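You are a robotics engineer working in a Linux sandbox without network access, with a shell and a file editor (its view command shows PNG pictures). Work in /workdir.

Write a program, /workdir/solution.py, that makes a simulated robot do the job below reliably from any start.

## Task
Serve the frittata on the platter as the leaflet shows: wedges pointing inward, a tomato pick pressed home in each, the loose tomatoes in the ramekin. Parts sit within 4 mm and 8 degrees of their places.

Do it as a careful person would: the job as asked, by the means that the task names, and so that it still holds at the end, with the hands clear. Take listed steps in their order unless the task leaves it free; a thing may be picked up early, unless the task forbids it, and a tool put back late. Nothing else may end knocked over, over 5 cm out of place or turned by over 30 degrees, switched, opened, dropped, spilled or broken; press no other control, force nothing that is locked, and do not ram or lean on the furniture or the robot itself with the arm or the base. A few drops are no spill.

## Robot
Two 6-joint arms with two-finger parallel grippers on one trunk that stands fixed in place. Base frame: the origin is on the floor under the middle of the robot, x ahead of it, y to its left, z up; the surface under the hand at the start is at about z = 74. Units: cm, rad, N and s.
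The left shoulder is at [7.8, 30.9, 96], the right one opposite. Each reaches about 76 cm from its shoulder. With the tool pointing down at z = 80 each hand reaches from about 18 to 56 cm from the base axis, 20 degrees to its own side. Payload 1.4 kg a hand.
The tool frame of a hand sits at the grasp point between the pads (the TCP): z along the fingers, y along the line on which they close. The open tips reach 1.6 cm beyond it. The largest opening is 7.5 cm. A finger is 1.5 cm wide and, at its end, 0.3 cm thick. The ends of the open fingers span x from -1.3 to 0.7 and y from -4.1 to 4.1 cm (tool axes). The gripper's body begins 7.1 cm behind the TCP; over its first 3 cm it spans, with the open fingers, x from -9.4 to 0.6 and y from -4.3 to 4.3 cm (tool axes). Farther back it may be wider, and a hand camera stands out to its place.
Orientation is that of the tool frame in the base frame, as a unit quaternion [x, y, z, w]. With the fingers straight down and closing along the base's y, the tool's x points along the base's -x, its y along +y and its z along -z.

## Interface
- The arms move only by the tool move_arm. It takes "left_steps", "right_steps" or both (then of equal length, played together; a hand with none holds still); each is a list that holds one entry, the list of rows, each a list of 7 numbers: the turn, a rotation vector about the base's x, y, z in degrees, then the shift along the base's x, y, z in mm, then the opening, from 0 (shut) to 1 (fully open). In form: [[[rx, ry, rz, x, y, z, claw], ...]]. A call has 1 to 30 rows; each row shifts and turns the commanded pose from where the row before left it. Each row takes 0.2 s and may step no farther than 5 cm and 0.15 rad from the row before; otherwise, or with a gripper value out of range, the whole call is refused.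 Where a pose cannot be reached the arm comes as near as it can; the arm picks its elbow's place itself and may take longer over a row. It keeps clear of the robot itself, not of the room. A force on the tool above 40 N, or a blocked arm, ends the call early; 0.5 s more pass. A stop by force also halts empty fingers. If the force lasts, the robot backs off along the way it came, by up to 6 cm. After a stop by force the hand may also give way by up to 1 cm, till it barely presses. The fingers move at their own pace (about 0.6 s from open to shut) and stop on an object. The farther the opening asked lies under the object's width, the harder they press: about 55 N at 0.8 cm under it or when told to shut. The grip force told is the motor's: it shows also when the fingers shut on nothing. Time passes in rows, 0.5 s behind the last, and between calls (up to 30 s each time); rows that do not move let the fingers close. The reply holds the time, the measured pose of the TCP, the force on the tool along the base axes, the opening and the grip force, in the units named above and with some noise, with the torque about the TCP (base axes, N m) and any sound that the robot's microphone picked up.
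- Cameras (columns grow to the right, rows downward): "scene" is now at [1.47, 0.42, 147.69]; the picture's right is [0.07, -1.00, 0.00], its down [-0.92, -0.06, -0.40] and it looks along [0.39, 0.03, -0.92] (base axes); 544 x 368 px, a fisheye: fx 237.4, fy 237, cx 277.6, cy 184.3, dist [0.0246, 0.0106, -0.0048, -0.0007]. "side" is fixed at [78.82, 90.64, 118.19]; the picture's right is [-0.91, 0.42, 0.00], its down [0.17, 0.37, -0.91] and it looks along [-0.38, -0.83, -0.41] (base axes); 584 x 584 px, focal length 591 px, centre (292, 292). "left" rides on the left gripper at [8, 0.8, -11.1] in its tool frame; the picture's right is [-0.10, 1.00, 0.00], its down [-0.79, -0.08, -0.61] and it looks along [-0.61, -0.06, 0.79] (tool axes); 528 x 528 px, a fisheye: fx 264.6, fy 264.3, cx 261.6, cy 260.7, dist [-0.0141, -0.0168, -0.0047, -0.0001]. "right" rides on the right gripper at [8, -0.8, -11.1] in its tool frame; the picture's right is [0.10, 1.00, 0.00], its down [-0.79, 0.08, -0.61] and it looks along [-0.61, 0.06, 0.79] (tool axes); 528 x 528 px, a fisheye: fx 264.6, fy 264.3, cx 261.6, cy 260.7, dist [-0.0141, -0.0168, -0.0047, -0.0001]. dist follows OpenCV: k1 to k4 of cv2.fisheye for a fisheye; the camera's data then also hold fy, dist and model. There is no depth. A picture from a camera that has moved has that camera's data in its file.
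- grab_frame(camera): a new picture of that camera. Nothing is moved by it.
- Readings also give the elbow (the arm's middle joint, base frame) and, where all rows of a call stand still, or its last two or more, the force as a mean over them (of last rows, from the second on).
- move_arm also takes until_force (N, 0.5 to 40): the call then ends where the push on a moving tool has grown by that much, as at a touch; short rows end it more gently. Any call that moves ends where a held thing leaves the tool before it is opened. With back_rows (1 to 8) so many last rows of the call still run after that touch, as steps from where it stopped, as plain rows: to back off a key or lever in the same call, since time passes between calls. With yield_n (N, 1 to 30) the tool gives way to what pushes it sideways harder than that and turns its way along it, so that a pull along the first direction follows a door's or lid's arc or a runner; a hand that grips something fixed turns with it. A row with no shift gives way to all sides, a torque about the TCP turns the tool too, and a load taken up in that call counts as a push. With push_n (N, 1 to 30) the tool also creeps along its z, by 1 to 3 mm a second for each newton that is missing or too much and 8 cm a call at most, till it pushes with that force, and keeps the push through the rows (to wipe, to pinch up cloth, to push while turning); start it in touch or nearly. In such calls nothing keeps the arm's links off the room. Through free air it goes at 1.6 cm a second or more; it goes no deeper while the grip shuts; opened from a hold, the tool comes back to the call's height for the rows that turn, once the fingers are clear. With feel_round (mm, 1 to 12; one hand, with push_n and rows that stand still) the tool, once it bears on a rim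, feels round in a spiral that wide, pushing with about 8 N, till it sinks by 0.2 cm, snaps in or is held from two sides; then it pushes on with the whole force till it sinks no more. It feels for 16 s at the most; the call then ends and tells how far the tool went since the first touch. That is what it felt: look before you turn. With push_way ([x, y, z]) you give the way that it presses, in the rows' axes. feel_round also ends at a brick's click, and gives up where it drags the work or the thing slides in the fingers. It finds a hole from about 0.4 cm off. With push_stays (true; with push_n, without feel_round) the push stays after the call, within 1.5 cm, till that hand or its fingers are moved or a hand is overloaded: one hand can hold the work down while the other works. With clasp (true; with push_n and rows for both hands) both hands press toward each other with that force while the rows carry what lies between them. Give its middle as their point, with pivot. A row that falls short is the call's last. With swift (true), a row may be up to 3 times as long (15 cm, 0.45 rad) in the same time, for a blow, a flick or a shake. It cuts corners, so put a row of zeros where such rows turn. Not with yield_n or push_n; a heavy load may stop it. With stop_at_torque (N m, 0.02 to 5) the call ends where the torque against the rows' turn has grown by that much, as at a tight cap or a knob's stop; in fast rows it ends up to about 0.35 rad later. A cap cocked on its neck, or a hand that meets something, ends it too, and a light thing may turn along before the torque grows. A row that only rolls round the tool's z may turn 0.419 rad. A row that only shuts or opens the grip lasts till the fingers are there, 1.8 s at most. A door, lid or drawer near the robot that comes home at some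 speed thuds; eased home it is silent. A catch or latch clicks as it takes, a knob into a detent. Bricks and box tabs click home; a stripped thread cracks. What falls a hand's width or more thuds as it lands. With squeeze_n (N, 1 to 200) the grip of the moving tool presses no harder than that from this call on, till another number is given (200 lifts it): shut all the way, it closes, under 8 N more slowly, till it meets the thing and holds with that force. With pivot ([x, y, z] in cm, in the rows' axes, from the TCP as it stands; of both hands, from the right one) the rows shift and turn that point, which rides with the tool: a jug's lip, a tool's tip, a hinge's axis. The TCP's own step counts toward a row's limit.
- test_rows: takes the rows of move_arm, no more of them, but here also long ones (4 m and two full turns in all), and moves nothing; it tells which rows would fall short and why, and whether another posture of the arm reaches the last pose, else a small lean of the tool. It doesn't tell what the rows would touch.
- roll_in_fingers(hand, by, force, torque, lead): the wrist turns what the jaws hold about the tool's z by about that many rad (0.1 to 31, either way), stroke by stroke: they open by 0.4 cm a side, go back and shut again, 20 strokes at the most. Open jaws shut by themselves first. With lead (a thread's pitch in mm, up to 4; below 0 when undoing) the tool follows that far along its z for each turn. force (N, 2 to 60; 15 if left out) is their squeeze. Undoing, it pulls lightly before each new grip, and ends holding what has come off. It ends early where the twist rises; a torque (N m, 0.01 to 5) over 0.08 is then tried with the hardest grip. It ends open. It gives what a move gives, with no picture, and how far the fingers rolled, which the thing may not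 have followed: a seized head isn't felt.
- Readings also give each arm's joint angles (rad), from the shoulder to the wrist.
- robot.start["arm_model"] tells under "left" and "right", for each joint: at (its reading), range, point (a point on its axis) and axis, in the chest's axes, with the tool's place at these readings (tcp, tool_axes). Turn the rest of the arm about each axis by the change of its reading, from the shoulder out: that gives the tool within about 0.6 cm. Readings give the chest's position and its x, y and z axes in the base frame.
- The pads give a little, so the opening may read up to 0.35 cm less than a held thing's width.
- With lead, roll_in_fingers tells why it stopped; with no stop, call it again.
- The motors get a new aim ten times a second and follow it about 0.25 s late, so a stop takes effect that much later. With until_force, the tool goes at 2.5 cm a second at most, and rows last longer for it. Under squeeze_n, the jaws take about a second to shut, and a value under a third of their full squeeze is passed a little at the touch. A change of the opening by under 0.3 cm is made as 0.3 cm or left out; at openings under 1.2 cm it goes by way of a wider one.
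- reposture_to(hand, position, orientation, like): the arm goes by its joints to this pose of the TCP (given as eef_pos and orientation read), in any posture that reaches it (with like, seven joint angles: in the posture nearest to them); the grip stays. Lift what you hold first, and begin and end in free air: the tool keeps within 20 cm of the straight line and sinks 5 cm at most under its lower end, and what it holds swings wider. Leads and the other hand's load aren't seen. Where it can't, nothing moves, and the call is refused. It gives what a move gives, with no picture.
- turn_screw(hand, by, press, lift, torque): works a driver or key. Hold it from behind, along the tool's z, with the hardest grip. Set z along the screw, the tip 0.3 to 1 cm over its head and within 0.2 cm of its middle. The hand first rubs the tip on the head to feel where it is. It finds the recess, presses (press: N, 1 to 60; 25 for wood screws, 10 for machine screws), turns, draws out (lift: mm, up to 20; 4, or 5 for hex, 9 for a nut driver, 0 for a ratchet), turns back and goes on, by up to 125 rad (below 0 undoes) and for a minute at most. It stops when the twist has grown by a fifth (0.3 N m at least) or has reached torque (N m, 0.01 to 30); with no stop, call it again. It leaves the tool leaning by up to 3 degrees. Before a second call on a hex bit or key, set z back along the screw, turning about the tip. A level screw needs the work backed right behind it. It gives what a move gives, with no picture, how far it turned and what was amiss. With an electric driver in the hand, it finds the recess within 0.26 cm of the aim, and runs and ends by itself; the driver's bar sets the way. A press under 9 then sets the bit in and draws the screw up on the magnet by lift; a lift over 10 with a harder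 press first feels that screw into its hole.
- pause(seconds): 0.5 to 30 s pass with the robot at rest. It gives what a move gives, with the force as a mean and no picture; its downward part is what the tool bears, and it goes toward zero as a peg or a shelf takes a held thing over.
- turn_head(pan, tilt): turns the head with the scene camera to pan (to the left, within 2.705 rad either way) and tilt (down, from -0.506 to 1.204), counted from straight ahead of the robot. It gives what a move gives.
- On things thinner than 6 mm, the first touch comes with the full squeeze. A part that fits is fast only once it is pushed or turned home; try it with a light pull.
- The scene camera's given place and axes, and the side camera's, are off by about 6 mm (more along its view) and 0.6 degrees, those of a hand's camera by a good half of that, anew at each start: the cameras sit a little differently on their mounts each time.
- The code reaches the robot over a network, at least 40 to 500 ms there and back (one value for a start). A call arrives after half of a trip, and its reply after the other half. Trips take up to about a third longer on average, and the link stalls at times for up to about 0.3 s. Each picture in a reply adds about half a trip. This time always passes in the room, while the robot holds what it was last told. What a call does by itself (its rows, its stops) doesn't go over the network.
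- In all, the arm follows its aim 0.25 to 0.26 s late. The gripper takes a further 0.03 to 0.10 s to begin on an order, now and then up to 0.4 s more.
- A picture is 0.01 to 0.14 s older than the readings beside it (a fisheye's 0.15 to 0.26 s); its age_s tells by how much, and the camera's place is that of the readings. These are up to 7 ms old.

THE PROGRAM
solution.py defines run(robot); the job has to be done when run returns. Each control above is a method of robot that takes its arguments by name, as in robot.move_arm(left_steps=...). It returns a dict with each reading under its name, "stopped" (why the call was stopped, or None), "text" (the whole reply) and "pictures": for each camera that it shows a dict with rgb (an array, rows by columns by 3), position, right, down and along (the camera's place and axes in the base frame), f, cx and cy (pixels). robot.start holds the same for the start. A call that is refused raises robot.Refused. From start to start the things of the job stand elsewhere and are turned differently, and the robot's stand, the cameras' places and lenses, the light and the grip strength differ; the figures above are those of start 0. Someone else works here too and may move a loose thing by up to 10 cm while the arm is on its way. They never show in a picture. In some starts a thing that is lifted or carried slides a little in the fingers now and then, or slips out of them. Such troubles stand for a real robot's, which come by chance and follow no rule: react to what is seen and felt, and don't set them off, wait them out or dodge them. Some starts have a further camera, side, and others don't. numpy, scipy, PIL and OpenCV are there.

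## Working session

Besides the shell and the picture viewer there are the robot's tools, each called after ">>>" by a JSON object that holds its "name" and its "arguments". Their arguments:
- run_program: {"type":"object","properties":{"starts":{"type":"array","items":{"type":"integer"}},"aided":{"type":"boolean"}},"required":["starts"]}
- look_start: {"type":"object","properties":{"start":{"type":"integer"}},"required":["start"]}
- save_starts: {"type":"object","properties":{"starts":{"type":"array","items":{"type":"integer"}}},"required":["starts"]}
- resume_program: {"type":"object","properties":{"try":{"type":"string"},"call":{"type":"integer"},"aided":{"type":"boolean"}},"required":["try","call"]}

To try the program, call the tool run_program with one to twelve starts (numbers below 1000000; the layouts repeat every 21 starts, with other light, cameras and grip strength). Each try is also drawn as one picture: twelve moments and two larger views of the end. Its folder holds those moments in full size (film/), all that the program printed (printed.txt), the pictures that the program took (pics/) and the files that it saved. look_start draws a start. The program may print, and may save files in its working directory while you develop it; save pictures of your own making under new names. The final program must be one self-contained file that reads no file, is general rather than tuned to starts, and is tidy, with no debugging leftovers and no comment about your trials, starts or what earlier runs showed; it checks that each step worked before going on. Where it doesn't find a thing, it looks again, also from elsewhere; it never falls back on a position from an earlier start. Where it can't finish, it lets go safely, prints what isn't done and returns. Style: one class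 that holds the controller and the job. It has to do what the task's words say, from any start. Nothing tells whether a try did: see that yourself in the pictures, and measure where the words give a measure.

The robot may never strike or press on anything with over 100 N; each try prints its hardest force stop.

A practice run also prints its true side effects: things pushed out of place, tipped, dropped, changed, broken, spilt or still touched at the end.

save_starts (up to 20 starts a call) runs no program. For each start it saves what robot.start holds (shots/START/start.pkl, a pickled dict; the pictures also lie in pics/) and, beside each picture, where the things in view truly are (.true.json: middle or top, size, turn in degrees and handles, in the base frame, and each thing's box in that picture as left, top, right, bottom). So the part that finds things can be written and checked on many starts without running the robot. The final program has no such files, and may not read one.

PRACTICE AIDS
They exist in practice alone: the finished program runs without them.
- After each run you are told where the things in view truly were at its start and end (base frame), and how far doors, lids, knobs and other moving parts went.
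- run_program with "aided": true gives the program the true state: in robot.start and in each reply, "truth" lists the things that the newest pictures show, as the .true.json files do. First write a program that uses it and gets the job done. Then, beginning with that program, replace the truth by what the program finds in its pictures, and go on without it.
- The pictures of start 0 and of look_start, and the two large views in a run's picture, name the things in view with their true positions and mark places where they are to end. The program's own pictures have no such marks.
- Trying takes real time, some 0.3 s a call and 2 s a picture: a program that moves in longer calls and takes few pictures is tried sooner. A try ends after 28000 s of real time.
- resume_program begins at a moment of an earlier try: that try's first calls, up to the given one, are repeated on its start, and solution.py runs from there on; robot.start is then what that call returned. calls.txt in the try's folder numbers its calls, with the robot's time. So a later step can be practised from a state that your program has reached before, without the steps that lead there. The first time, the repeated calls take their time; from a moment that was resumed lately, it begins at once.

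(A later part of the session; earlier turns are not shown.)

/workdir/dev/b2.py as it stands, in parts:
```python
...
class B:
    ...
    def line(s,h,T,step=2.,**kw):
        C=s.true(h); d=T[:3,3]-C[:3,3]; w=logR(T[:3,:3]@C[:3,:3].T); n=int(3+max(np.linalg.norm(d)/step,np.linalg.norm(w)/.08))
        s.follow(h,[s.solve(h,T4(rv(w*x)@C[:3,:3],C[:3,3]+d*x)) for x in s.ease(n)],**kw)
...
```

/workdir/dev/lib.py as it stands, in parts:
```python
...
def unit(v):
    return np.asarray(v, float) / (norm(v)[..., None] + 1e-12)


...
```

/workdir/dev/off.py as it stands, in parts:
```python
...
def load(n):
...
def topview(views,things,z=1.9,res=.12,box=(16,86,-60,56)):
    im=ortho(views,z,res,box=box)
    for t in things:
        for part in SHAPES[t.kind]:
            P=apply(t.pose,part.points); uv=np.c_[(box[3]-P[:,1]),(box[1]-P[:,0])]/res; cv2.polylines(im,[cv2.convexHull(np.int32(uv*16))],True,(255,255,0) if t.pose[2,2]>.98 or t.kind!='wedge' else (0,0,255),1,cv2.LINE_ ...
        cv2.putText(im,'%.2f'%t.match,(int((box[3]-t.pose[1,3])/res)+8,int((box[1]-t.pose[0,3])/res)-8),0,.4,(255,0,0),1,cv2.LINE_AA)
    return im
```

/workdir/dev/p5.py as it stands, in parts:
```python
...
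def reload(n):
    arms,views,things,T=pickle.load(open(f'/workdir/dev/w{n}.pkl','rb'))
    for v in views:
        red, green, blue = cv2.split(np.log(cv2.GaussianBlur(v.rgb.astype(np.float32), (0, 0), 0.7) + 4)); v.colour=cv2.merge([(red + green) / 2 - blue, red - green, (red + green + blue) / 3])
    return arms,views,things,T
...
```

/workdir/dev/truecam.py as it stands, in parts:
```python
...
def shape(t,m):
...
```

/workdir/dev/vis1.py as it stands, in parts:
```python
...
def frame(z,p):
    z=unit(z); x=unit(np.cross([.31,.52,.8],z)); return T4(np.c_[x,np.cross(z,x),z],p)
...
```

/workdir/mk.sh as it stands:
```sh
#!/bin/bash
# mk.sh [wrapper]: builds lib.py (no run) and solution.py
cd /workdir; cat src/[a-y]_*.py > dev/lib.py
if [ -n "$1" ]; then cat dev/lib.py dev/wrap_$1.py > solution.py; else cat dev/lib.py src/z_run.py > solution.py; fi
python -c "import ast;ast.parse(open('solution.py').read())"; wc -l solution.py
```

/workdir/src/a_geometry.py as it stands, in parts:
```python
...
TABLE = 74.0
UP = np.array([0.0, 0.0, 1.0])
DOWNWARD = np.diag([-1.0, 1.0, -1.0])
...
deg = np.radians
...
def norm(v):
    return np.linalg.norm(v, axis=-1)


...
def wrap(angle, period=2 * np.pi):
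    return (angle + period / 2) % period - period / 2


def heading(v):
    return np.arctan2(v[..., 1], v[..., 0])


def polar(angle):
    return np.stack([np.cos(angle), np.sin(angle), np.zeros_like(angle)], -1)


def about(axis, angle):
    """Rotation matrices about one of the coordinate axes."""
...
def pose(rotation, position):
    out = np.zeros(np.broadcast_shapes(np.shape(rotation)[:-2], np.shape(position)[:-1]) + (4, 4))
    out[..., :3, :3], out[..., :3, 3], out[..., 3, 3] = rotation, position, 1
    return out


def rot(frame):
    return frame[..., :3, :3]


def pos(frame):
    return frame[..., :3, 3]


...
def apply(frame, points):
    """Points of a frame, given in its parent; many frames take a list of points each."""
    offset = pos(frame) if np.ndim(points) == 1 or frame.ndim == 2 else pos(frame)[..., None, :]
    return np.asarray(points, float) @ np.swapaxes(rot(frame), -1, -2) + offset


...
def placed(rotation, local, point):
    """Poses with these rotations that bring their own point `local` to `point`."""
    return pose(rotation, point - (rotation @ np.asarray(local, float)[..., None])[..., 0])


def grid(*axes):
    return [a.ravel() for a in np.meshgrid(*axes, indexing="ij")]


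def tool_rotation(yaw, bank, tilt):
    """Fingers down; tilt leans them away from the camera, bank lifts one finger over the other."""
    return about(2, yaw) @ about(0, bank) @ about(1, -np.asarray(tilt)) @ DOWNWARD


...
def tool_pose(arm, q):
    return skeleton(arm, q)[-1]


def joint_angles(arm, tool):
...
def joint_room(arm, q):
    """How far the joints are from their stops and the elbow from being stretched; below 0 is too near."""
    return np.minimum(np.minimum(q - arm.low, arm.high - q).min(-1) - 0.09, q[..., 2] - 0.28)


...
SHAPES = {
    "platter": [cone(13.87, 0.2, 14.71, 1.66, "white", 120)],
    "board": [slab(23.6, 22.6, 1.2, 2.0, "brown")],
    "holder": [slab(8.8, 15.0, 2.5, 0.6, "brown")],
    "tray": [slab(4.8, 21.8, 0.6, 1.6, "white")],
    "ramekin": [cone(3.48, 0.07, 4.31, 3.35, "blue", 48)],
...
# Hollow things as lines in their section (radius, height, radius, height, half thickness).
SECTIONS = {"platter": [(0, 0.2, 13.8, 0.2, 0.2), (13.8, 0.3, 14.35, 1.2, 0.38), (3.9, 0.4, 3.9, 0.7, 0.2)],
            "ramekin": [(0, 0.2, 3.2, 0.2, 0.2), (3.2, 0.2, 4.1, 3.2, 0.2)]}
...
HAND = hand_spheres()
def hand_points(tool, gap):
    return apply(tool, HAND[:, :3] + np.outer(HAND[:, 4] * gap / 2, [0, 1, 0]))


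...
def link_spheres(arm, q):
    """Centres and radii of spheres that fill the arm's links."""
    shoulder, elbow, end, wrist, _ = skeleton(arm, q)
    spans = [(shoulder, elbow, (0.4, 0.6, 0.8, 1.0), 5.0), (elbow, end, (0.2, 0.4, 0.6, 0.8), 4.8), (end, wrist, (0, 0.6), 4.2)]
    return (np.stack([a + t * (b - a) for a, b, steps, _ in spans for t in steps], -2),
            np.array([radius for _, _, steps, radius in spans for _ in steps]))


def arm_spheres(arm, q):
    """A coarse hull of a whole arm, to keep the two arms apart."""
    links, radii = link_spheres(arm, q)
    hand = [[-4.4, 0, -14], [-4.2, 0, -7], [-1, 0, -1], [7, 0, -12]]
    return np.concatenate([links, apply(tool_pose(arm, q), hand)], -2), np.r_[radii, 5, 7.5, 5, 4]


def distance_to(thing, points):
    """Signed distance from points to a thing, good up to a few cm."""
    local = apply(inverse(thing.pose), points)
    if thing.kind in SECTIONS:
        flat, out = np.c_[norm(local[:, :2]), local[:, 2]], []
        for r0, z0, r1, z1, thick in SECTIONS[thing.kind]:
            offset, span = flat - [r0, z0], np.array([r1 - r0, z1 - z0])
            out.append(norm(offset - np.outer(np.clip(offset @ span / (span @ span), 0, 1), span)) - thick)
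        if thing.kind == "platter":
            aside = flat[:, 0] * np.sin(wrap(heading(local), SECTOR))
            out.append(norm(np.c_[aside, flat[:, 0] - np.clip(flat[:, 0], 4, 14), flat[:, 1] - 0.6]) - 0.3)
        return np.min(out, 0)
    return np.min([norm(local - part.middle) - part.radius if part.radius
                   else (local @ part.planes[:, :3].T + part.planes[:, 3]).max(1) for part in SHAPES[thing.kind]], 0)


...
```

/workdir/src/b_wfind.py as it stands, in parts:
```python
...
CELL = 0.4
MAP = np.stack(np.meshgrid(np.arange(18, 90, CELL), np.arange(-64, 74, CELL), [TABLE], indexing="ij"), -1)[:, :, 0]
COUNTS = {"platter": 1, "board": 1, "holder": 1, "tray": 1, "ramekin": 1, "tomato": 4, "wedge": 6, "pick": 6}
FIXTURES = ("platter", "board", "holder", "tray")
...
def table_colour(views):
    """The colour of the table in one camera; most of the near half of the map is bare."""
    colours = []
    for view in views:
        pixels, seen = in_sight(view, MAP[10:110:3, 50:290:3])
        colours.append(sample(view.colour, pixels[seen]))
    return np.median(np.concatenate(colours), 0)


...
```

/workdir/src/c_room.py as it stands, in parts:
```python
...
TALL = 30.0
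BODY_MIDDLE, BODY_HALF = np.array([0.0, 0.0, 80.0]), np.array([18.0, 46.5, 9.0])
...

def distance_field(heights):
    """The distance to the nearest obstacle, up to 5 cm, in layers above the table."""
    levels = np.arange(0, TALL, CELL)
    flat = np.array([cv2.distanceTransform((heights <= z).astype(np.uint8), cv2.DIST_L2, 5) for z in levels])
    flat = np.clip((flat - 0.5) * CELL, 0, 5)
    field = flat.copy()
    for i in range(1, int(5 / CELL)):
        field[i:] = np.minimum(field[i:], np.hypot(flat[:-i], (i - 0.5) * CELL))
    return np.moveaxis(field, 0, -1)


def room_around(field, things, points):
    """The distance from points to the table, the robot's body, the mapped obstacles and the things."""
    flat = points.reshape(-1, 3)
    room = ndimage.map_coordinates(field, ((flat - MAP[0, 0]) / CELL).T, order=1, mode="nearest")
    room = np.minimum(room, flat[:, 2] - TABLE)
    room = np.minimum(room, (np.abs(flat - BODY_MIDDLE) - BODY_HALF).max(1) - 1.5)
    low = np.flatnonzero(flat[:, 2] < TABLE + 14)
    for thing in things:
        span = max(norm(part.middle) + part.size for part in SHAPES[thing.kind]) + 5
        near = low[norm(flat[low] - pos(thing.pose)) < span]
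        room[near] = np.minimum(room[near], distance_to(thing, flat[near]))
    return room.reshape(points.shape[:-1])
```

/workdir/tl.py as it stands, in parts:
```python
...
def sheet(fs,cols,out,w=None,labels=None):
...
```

View /workdir/v/a.png

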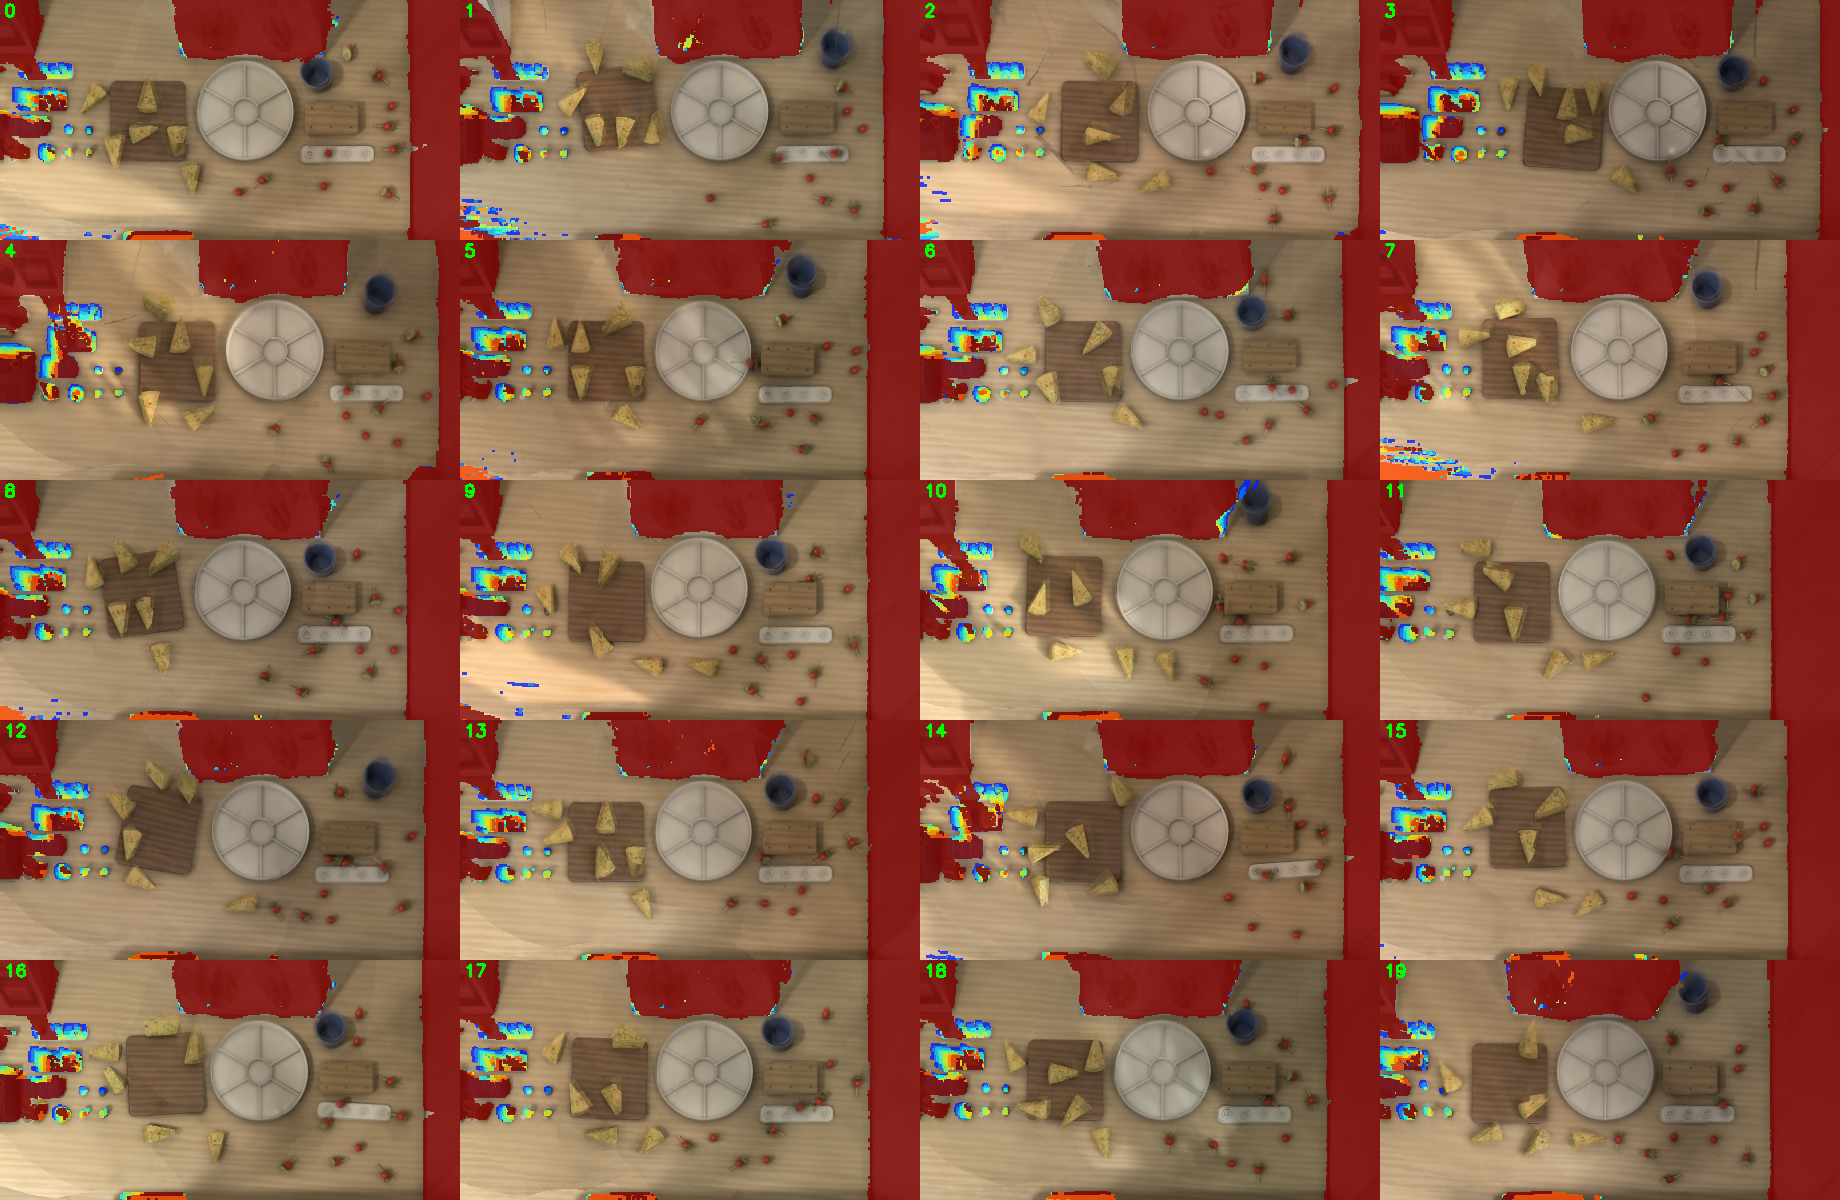

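```bash
cd /workdir; python - <<'E'
p='/workdir/src/c_room.py'; s=open(p).read()
a=s.index('def distance_field(')
s=s[:a]+'''def distance_field(heights):
    """The distance to the nearest obstacle, up to 7 cm, in layers above the table."""
    flat = np.array([cv2.distanceTransform((heights <= z).astype(np.uint8), cv2.DIST_L2, 5) for z in np.arange(0, TALL, CELL)])
    flat = np.clip((flat - 1) * CELL, -CELL, 7)
    field = flat.copy()
    for i in range(1, int(7 / CELL)):
        field[i:] = np.minimum(field[i:], np.hypot(flat[:-i], (i - 0.5) * CELL))
    return np.moveaxis(field, 0, -1)


def room_around(scene, points):
    """The distance from points to the mapped obstacles, the robot's body, the things and the table.

    The table's top is known best of all, so it counts as a little farther off than it is.
    """
    flat = points.reshape(-1, 3)
    room = ndimage.map_coordinates(scene.field, ((flat - MAP[0, 0]) / CELL).T, order=1, mode="nearest")
    room = np.minimum(room, np.maximum(2 * (flat[:, 2] - TABLE) + 0.1, -1))
    room = np.minimum(room, (np.abs(flat - BODY_MIDDLE) - BODY_HALF).max(1) - 1.5)
    low = np.flatnonzero(flat[:, 2] < TABLE + 11)
    for thing in scene.things:
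        span = max(norm(part.middle) + part.size for part in SHAPES[thing.kind]) + 4
        near = low[norm(flat[low] - pos(thing.pose)) < span]
        room[near] = np.minimum(room[near], distance_to(thing, flat[near]))
    return room.reshape(points.shape[:-1])


def clearance(scene, arm, q, gap, load=None):
    """For each posture, the least room around the hand, the links and the points of a load, given in the tool's frame."""
    tools, (links, radii) = tool_pose(arm, q), link_spheres(arm, q)
    points, radii = [hand_points(tools, gap), links], np.r_[HAND[:, 3], radii]
    if load is not None:
        points, radii = points + [apply(tools, load)], np.r_[radii, np.zeros(len(load))]
    return (room_around(scene, np.concatenate(points, -2)) - radii).min(-1)


def arms_apart(arm, q, other, other_q):
    (mine, my_radii), (theirs, their_radii) = arm_spheres(arm, q), arm_spheres(other, other_q)
    return (norm(mine[..., :, None, :] - theirs[..., None, :, :]) - my_radii[:, None] - their_radii).min((-1, -2))
'''
open(p,'w').write(s)
p='/workdir/src/a_geometry.py'; s=open(p).read()
s=s.replace('''    return apply(tool, HAND[:, :3] + np.outer(HAND[:, 4] * gap / 2, [0, 1, 0]))''','''    return apply(tool, HAND[:, :3] + np.multiply.outer(np.multiply.outer(gap, HAND[:, 4] / 2), [0, 1, 0]))''')
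s=s.replace('(3.9, 0.4, 3.9, 0.7, 0.2)]','(3.88, 0.4, 3.88, 1.0, 0.2)]').replace('flat[:, 1] - 0.6]) - 0.3)','np.maximum(flat[:, 1] - 0.95, 0)]) - 0.25)')
open(p,'w').write(s)
p='/workdir/src/b_wfind.py'; s=open(p).read()
s=s.replace('np.arange(18, 90, CELL)','np.arange(20, 90, CELL)').replace('MAP[10:110:3','MAP[5:105:3')
open(p,'w').write(s)
E
cat > src/d_plan.py <<'E'


# ---------------------------------------------------------------- planning

PAD = np.array([0.05, 0.0, 1.0])
TILTS = deg(np.r_[-45:30:7.5, 30:66:4])


def strain(arm, q):
    """What speaks against postures for coming near a joint's stop; infinite beyond it."""
    room = joint_room(arm, q)
    return np.where(room < 0, np.inf, 12 * np.maximum(0.25 - room, 0) ** 2)


def crowding(room):
    return np.where(room < 0.05, np.inf, 6 * np.maximum(0.8 - room, 0) ** 2)


def cheapest(costs, surcharge, patience=2500):
    """The index and the total of the best choice, where the surcharge is too slow to be reckoned for all."""
    order = np.argsort(costs)[:min(np.isfinite(costs).sum(), patience)]
    best, least = None, np.inf
    for first in range(0, len(order), 100):
        chunk = order[first:first + 100]
        if costs[chunk[0]] >= least - 0.05:
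            break
        totals = costs[chunk] + surcharge(chunk)
        if totals.min() < least:
            best, least = chunk[totals.argmin()], totals.min()
    return best, least


def on_its_side(thing):
    return thing.kind == "wedge" and abs(thing.pose[2, 2]) < 0.6


def grasps(thing):
    """Poses of the tool that take hold of a thing, the openings to come with, and what speaks against each."""
    flips, at = np.array([0, np.pi]), pos(thing.pose)
    if thing.kind == "ramekin":
        around, flip, skew, bank, tilt = grid(deg(np.arange(0, 360, 15)), flips, deg([-30, -15, 0, 15, 30]), deg([-30, -15, 0, 15, 30]), TILTS)
        seats = pose(about(2, around) @ about(0, deg(-15)), at + 3.8 * polar(around + np.pi / 2) + 2.2 * UP)
        gaps, costs = np.full(len(tilt), 2.6), (skew / 0.3) ** 2 + (bank / 0.25) ** 2
    elif thing.kind == "wedge" and not on_its_side(thing):
        along, rise, slack, flip, skew, bank, tilt = grid([0.4, 1.4, 2.6], [0, 0.4], [1.3, 2.2], flips, deg([-12, 0, 12]), deg([-24, -16, -8, 0, 8, 16, 24]), TILTS)
        seats = thing.pose @ pose(np.eye(3), np.c_[along, 0 * along, rise - 0.1])
        gaps, costs = 3.3 + 0.56 * along + slack, (skew / 0.25) ** 2 + (bank / 0.22) ** 2 + 0.3 * (along - 1.4) ** 2 + rise
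    elif thing.kind == "wedge":
        flip, skew, bank, tilt = grid(flips, deg([-12, 0, 12]), deg([-20, -10, 0, 10, 20]), TILTS)
        seats = pose(about(2, heading(thing.pose[:3, 2]) + np.pi / 2), apply(thing.pose, [1.6, 0, 0]))
        gaps, costs = np.full(len(tilt), 4.4), (skew / 0.25) ** 2 + (bank / 0.22) ** 2
    else:
        skews = deg(np.arange(-90, 90, 10) if thing.kind == "tomato" else np.arange(-40, 41, 10))
        rise, gaps, flip, skew, bank, tilt = grid([0, 0.2, 0.35], [3.1, 3.9], flips, skews, deg([-32, -24, -16, -8, 0, 8, 16, 24, 32]), TILTS)
        seats = pose(about(2, heading(thing.pose[:3, 2])), at + rise[:, None] * UP)
        costs = (bank / 0.4) ** 2 + (rise / 0.25) ** 2
    tools = seats @ placed(tool_rotation(flip + skew, bank, tilt), PAD, np.zeros(3))
    if thing.kind == "pick":
        costs = costs + (tools[:, :3, 1] @ thing.pose[:3, 2] / 0.25) ** 2
    return Record(tools=tools, gaps=gaps, costs=costs + 0.5 * (tilt - 0.25) ** 2)
E
./mk.sh survey; cd dev; cat > g1.py <<'E'
from off import *
def world(n):
    arms,views,things,T=pickle.load(open(f'/workdir/dev/w{n}.pkl','rb')); H=np.load(f'/workdir/dev/h{n}.npy')[-len(MAP):]
    return arms,Record(field=distance_field(H),things=things)
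def ybt(R,arm,p):
    M=R@DOWNWARD; y=M[:,1]; bank=np.arcsin(y[2]); yaw=heading(y)-np.pi/2; m=(about(2,yaw)@about(0,bank)).T@M
    return np.round(np.degrees([wrap(yaw-heading(p-arm.base)),bank,np.arctan2(m[2,0],m[0,0])])).astype(int).tolist()
if __name__=='__main__':
  for n in map(int,sys.argv[1:]):
    arms,scene=world(n); out=[];t0=time.time()
    for t in scene.things:
        if t.kind in FIXTURES: continue
        arm=arms[0 if t.kind=='wedge' else 1]; G=grasps(t); q=joint_angles(arm,G.tools)
        i,c=cheapest(G.costs+strain(arm,q),lambda k:crowding(clearance(scene,arm,q[k],G.gaps[k])))
        if c>2.5:
            rad=pos(t.pose)-arm.base; ax=-t.pose[:3,0 if t.kind=='wedge' else 2]
            out.append('%s(%.0f,%.0f) r%.1f tip%.0f c%.1f %s'%(t.kind[:3],*pos(t.pose)[:2],norm(rad[:2]),np.degrees(wrap(heading(ax)-heading(rad))),c,'' if i is None else '%s room %.2f'%(ybt(rot(G.tools[i]),arm,pos(t.pose)),clearance(scene,arm,q[i:i+1],G.gaps[i:i+1])[0])))
    print(n,'%.0fs'%(time.time()-t0),' | '.join(out),flush=True)
E
(OMP_NUM_THREADS=1 python g1.py 0 1 2 3 4 5 6 7 8 9 > /tmp/a.txt 2>&1 &  OMP_NUM_THREADS=1 python g1.py 10 11 12 13 14 15 16 17 18 19 > /tmp/b.txt 2>&1; wait); cat /tmp/a.txt /tmp/b.txt
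```

```text
1085 solution.py
0 3s pic(67,-40) r62.1 tip66 c4.9 [-114, 24, 0] room 0.18 | pic(75,-31) r68.7 tip153 cinf 
1 2s wed(68,21) r62.6 tip95 c7.0 [-73, 16, 50] room 0.07
2 3s wed(71,20) r65.4 tip72 cinf  | pic(67,-28) r60.9 tip102 c3.8 [112, -16, -23] room 0.35
3 1s 
4 2s pic(61,-50) r59.0 tip110 c2.5 [-60, 8, 42] room 0.32 | wed(70,27) r64.6 tip70 cinf 
5 1s 
6 2s pic(78,-29) r72.0 tip0 c4.0 [10, 0, 58] room 0.33
7 2s wed(69,35) r63.4 tip-82 cinf  | pic(48,-28) r41.8 tip70 c3.1 [-110, 0, -30] room 0.20
8 4s pic(48,-27) r41.7 tip51 c2.9 [-119, -8, -30] room 0.22
9 3s wed(34,2) r39.9 tip123 cinf  | pic(60,-31) r54.3 tip-88 cinf 
10 4s pic(48,-22) r42.5 tip45 c3.3 [35, 16, 50] room 0.32 | pic(52,-16) r48.1 tip-16 cinf  | ram(81,-27) r75.2 tip171 c6.5 [-77, 45, 22] room 0.26
11 4s wed(69,45) r65.3 tip74 cinf  | pic(49,-19) r44.1 tip-116 cinf 
12 4s wed(35,2) r40.0 tip147 cinf  | wed(73,27) r67.3 tip50 c8.6 [39, -5, 48] room 0.11
13 2s pic(49,-17) r45.1 tip-153 cinf  | pic(79,-30) r72.9 tip-138 cinf  | wed(63,48) r59.7 tip72 c4.0 [60, -11, 32] room 0.35
14 1s wed(69,14) r64.6 tip45 c2.8 [32, 10, 49] room 0.41 | pic(78,-35) r72.3 tip-28 cinf 
15 2s wed(71,38) r65.4 tip107 cinf  | pic(69,-38) r63.6 tip-108 c4.3 [-108, 24, 0] room 0.20
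16 2s wed(68,26) r62.3 tip110 cinf 
17 2s 
18 3s pic(48,-30) r41.7 tip60 c3.1 [50, 0, 54] room 0.26 | tom(76,-24) r70.7 tip-162 c4.0 [-2, 0, 50] room 0.09
19 1s 
```

```bash
cd /workdir/dev; cat > g2.py <<'E'
from p5 import *
ims=[];lab=[]
for n,x,y in [(9,34,2),(12,35,2),(9,60,-31),(10,52,-16),(11,49,-19),(13,49,-17),(0,75,-31),(13,79,-30),(14,78,-35),(2,71,20),(4,70,27),(7,69,35),(11,69,45),(12,71,25),(15,71,38),(16,68,26),(1,68,21),(5,54,-10),(15,50,-13),(10,81,-27)]:
    arms,views,things,T=reload(n); im=topview(views,things,z=1.4,res=.07,box=(x-10,x+10,y-11,y+11)); a=arms[0 if y>0 else 1]; d=unit((a.base-[x,y,0])[:2]); c=np.array(im.shape[1::-1])//2
    cv2.line(im,tuple(np.int32(c-d[::-1]*90)),tuple(np.int32(c-d[::-1]*140)),(0,255,255),2); ims.append(im); lab.append(n)
sheet(ims,5,'/workdir/v/a.png',labels=lab)
E
python g2.py
```

```text
(no output)
```

View /workdir/v/a.png

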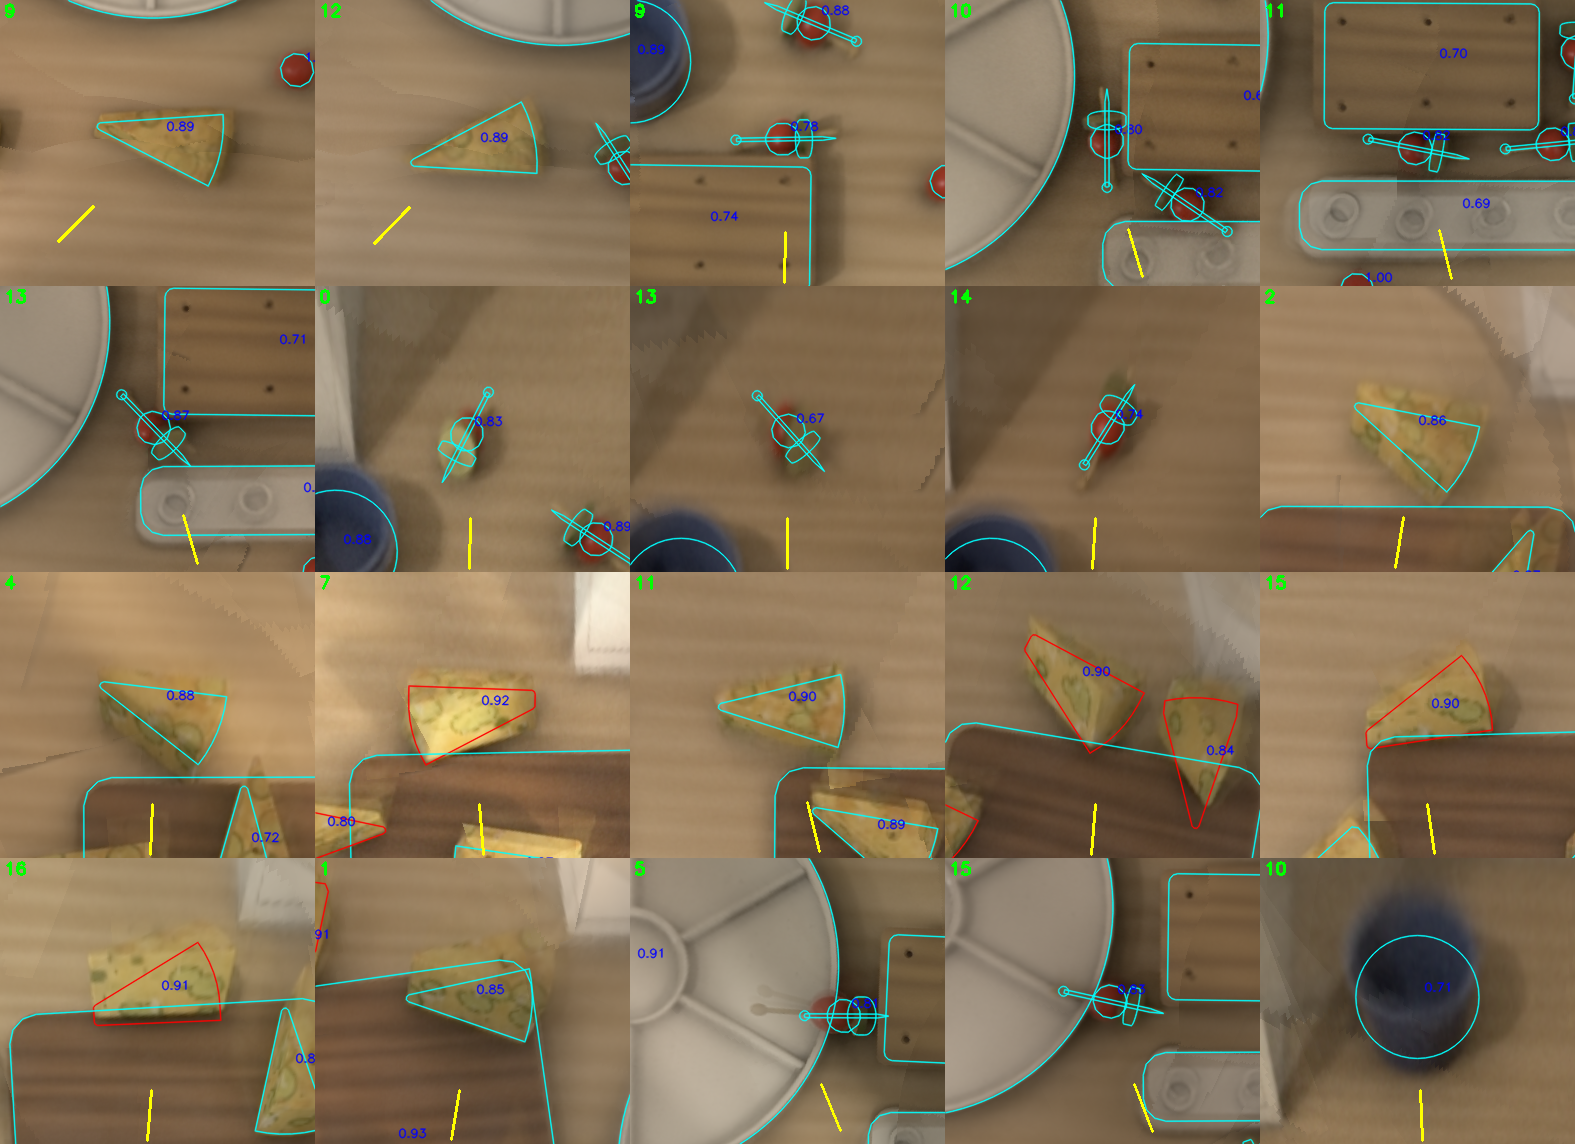

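```bash
cd /workdir/dev; cat > g3.py <<'E'
from g1 import *
arms,scene=world(9); arm=arms[0]; print(np.degrees(arm.low),np.degrees(arm.high),arm.links,arm.tcp)
t=min([t for t in scene.things if t.kind=='wedge'],key=lambda t:norm(pos(t.pose)[:2]-[34,2]))
G=grasps(t); q=joint_angles(arm,G.tools); c=G.costs+strain(arm,q); k=np.argsort(c)[:8]
for i in k:
    P=hand_points(G.tools[i],G.gaps[i]); r=room_around(scene,P)-HAND[:,3]; L,rad=link_spheres(arm,q[i]); rl=room_around(scene,L)-rad
    print(c[i].round(2),ybt(rot(G.tools[i]),arm,pos(t.pose)),r.min().round(2),P[r.argmin()],rl)
E
python g3.py
```

```text
[-173.    -88.    -11.75  -74.25  -88.   -118.  ] [148.   118.   161.25 101.75  88.   118.  ] [np.float64(2.0034709999999993), np.float64(26.398539732341252), np.float64(25.22836498863927), np.float64(7.392534449238337)] [ 4.39 -0.   16.64]
0.0 [-57, 0, 15] 0.81 [30.63 -0.53 77.1 ] [-1.04 -3.5  -4.39 -2.41  0.61  2.2   2.2   2.2   2.8   2.8 ]
0.0 [-57, 0, 15] 0.48 [31.15 -0.24 76.48] [-1.04 -3.5  -4.39 -2.41  0.61  2.2   2.2   2.2   2.8   2.8 ]
0.01 [-57, 0, 8] 0.31 [31.02 -0.85 76.85] [-1.67 -4.25 -3.67 -1.16  2.17  2.2   2.2   2.2   2.8   2.8 ]
0.01 [-57, 0, 8] 0.75 [30.58 -0.76 76.85] [-1.67 -4.25 -3.67 -1.16  2.17  2.2   2.2   2.2   2.8   2.8 ]
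0.01 [-57, 0, 23] 0.88 [30.68 -0.27 77.31] [-0.47 -2.73 -4.37 -3.66 -0.45  2.2   2.2   2.2   2.8   2.8 ]
0.01 [-57, 0, 23] 0.53 [31.18 -0.07 76.64] [-0.47 -2.73 -4.37 -3.66 -0.45  2.2   2.2   2.2   2.8   2.8 ]
0.03 [-57, 0, 0] 0.26 [36.25 -2.14 76.58] [-2.4  -4.28 -2.42  0.16  2.2   2.2   2.2   2.2   2.8   2.8 ]
0.03 [-57, 0, 0] 0.55 [30.43 -1.49 77.08] [-2.4  -4.28 -2.42  0.16  2.2   2.2   2.2   2.2   2.8   2.8 ]
```

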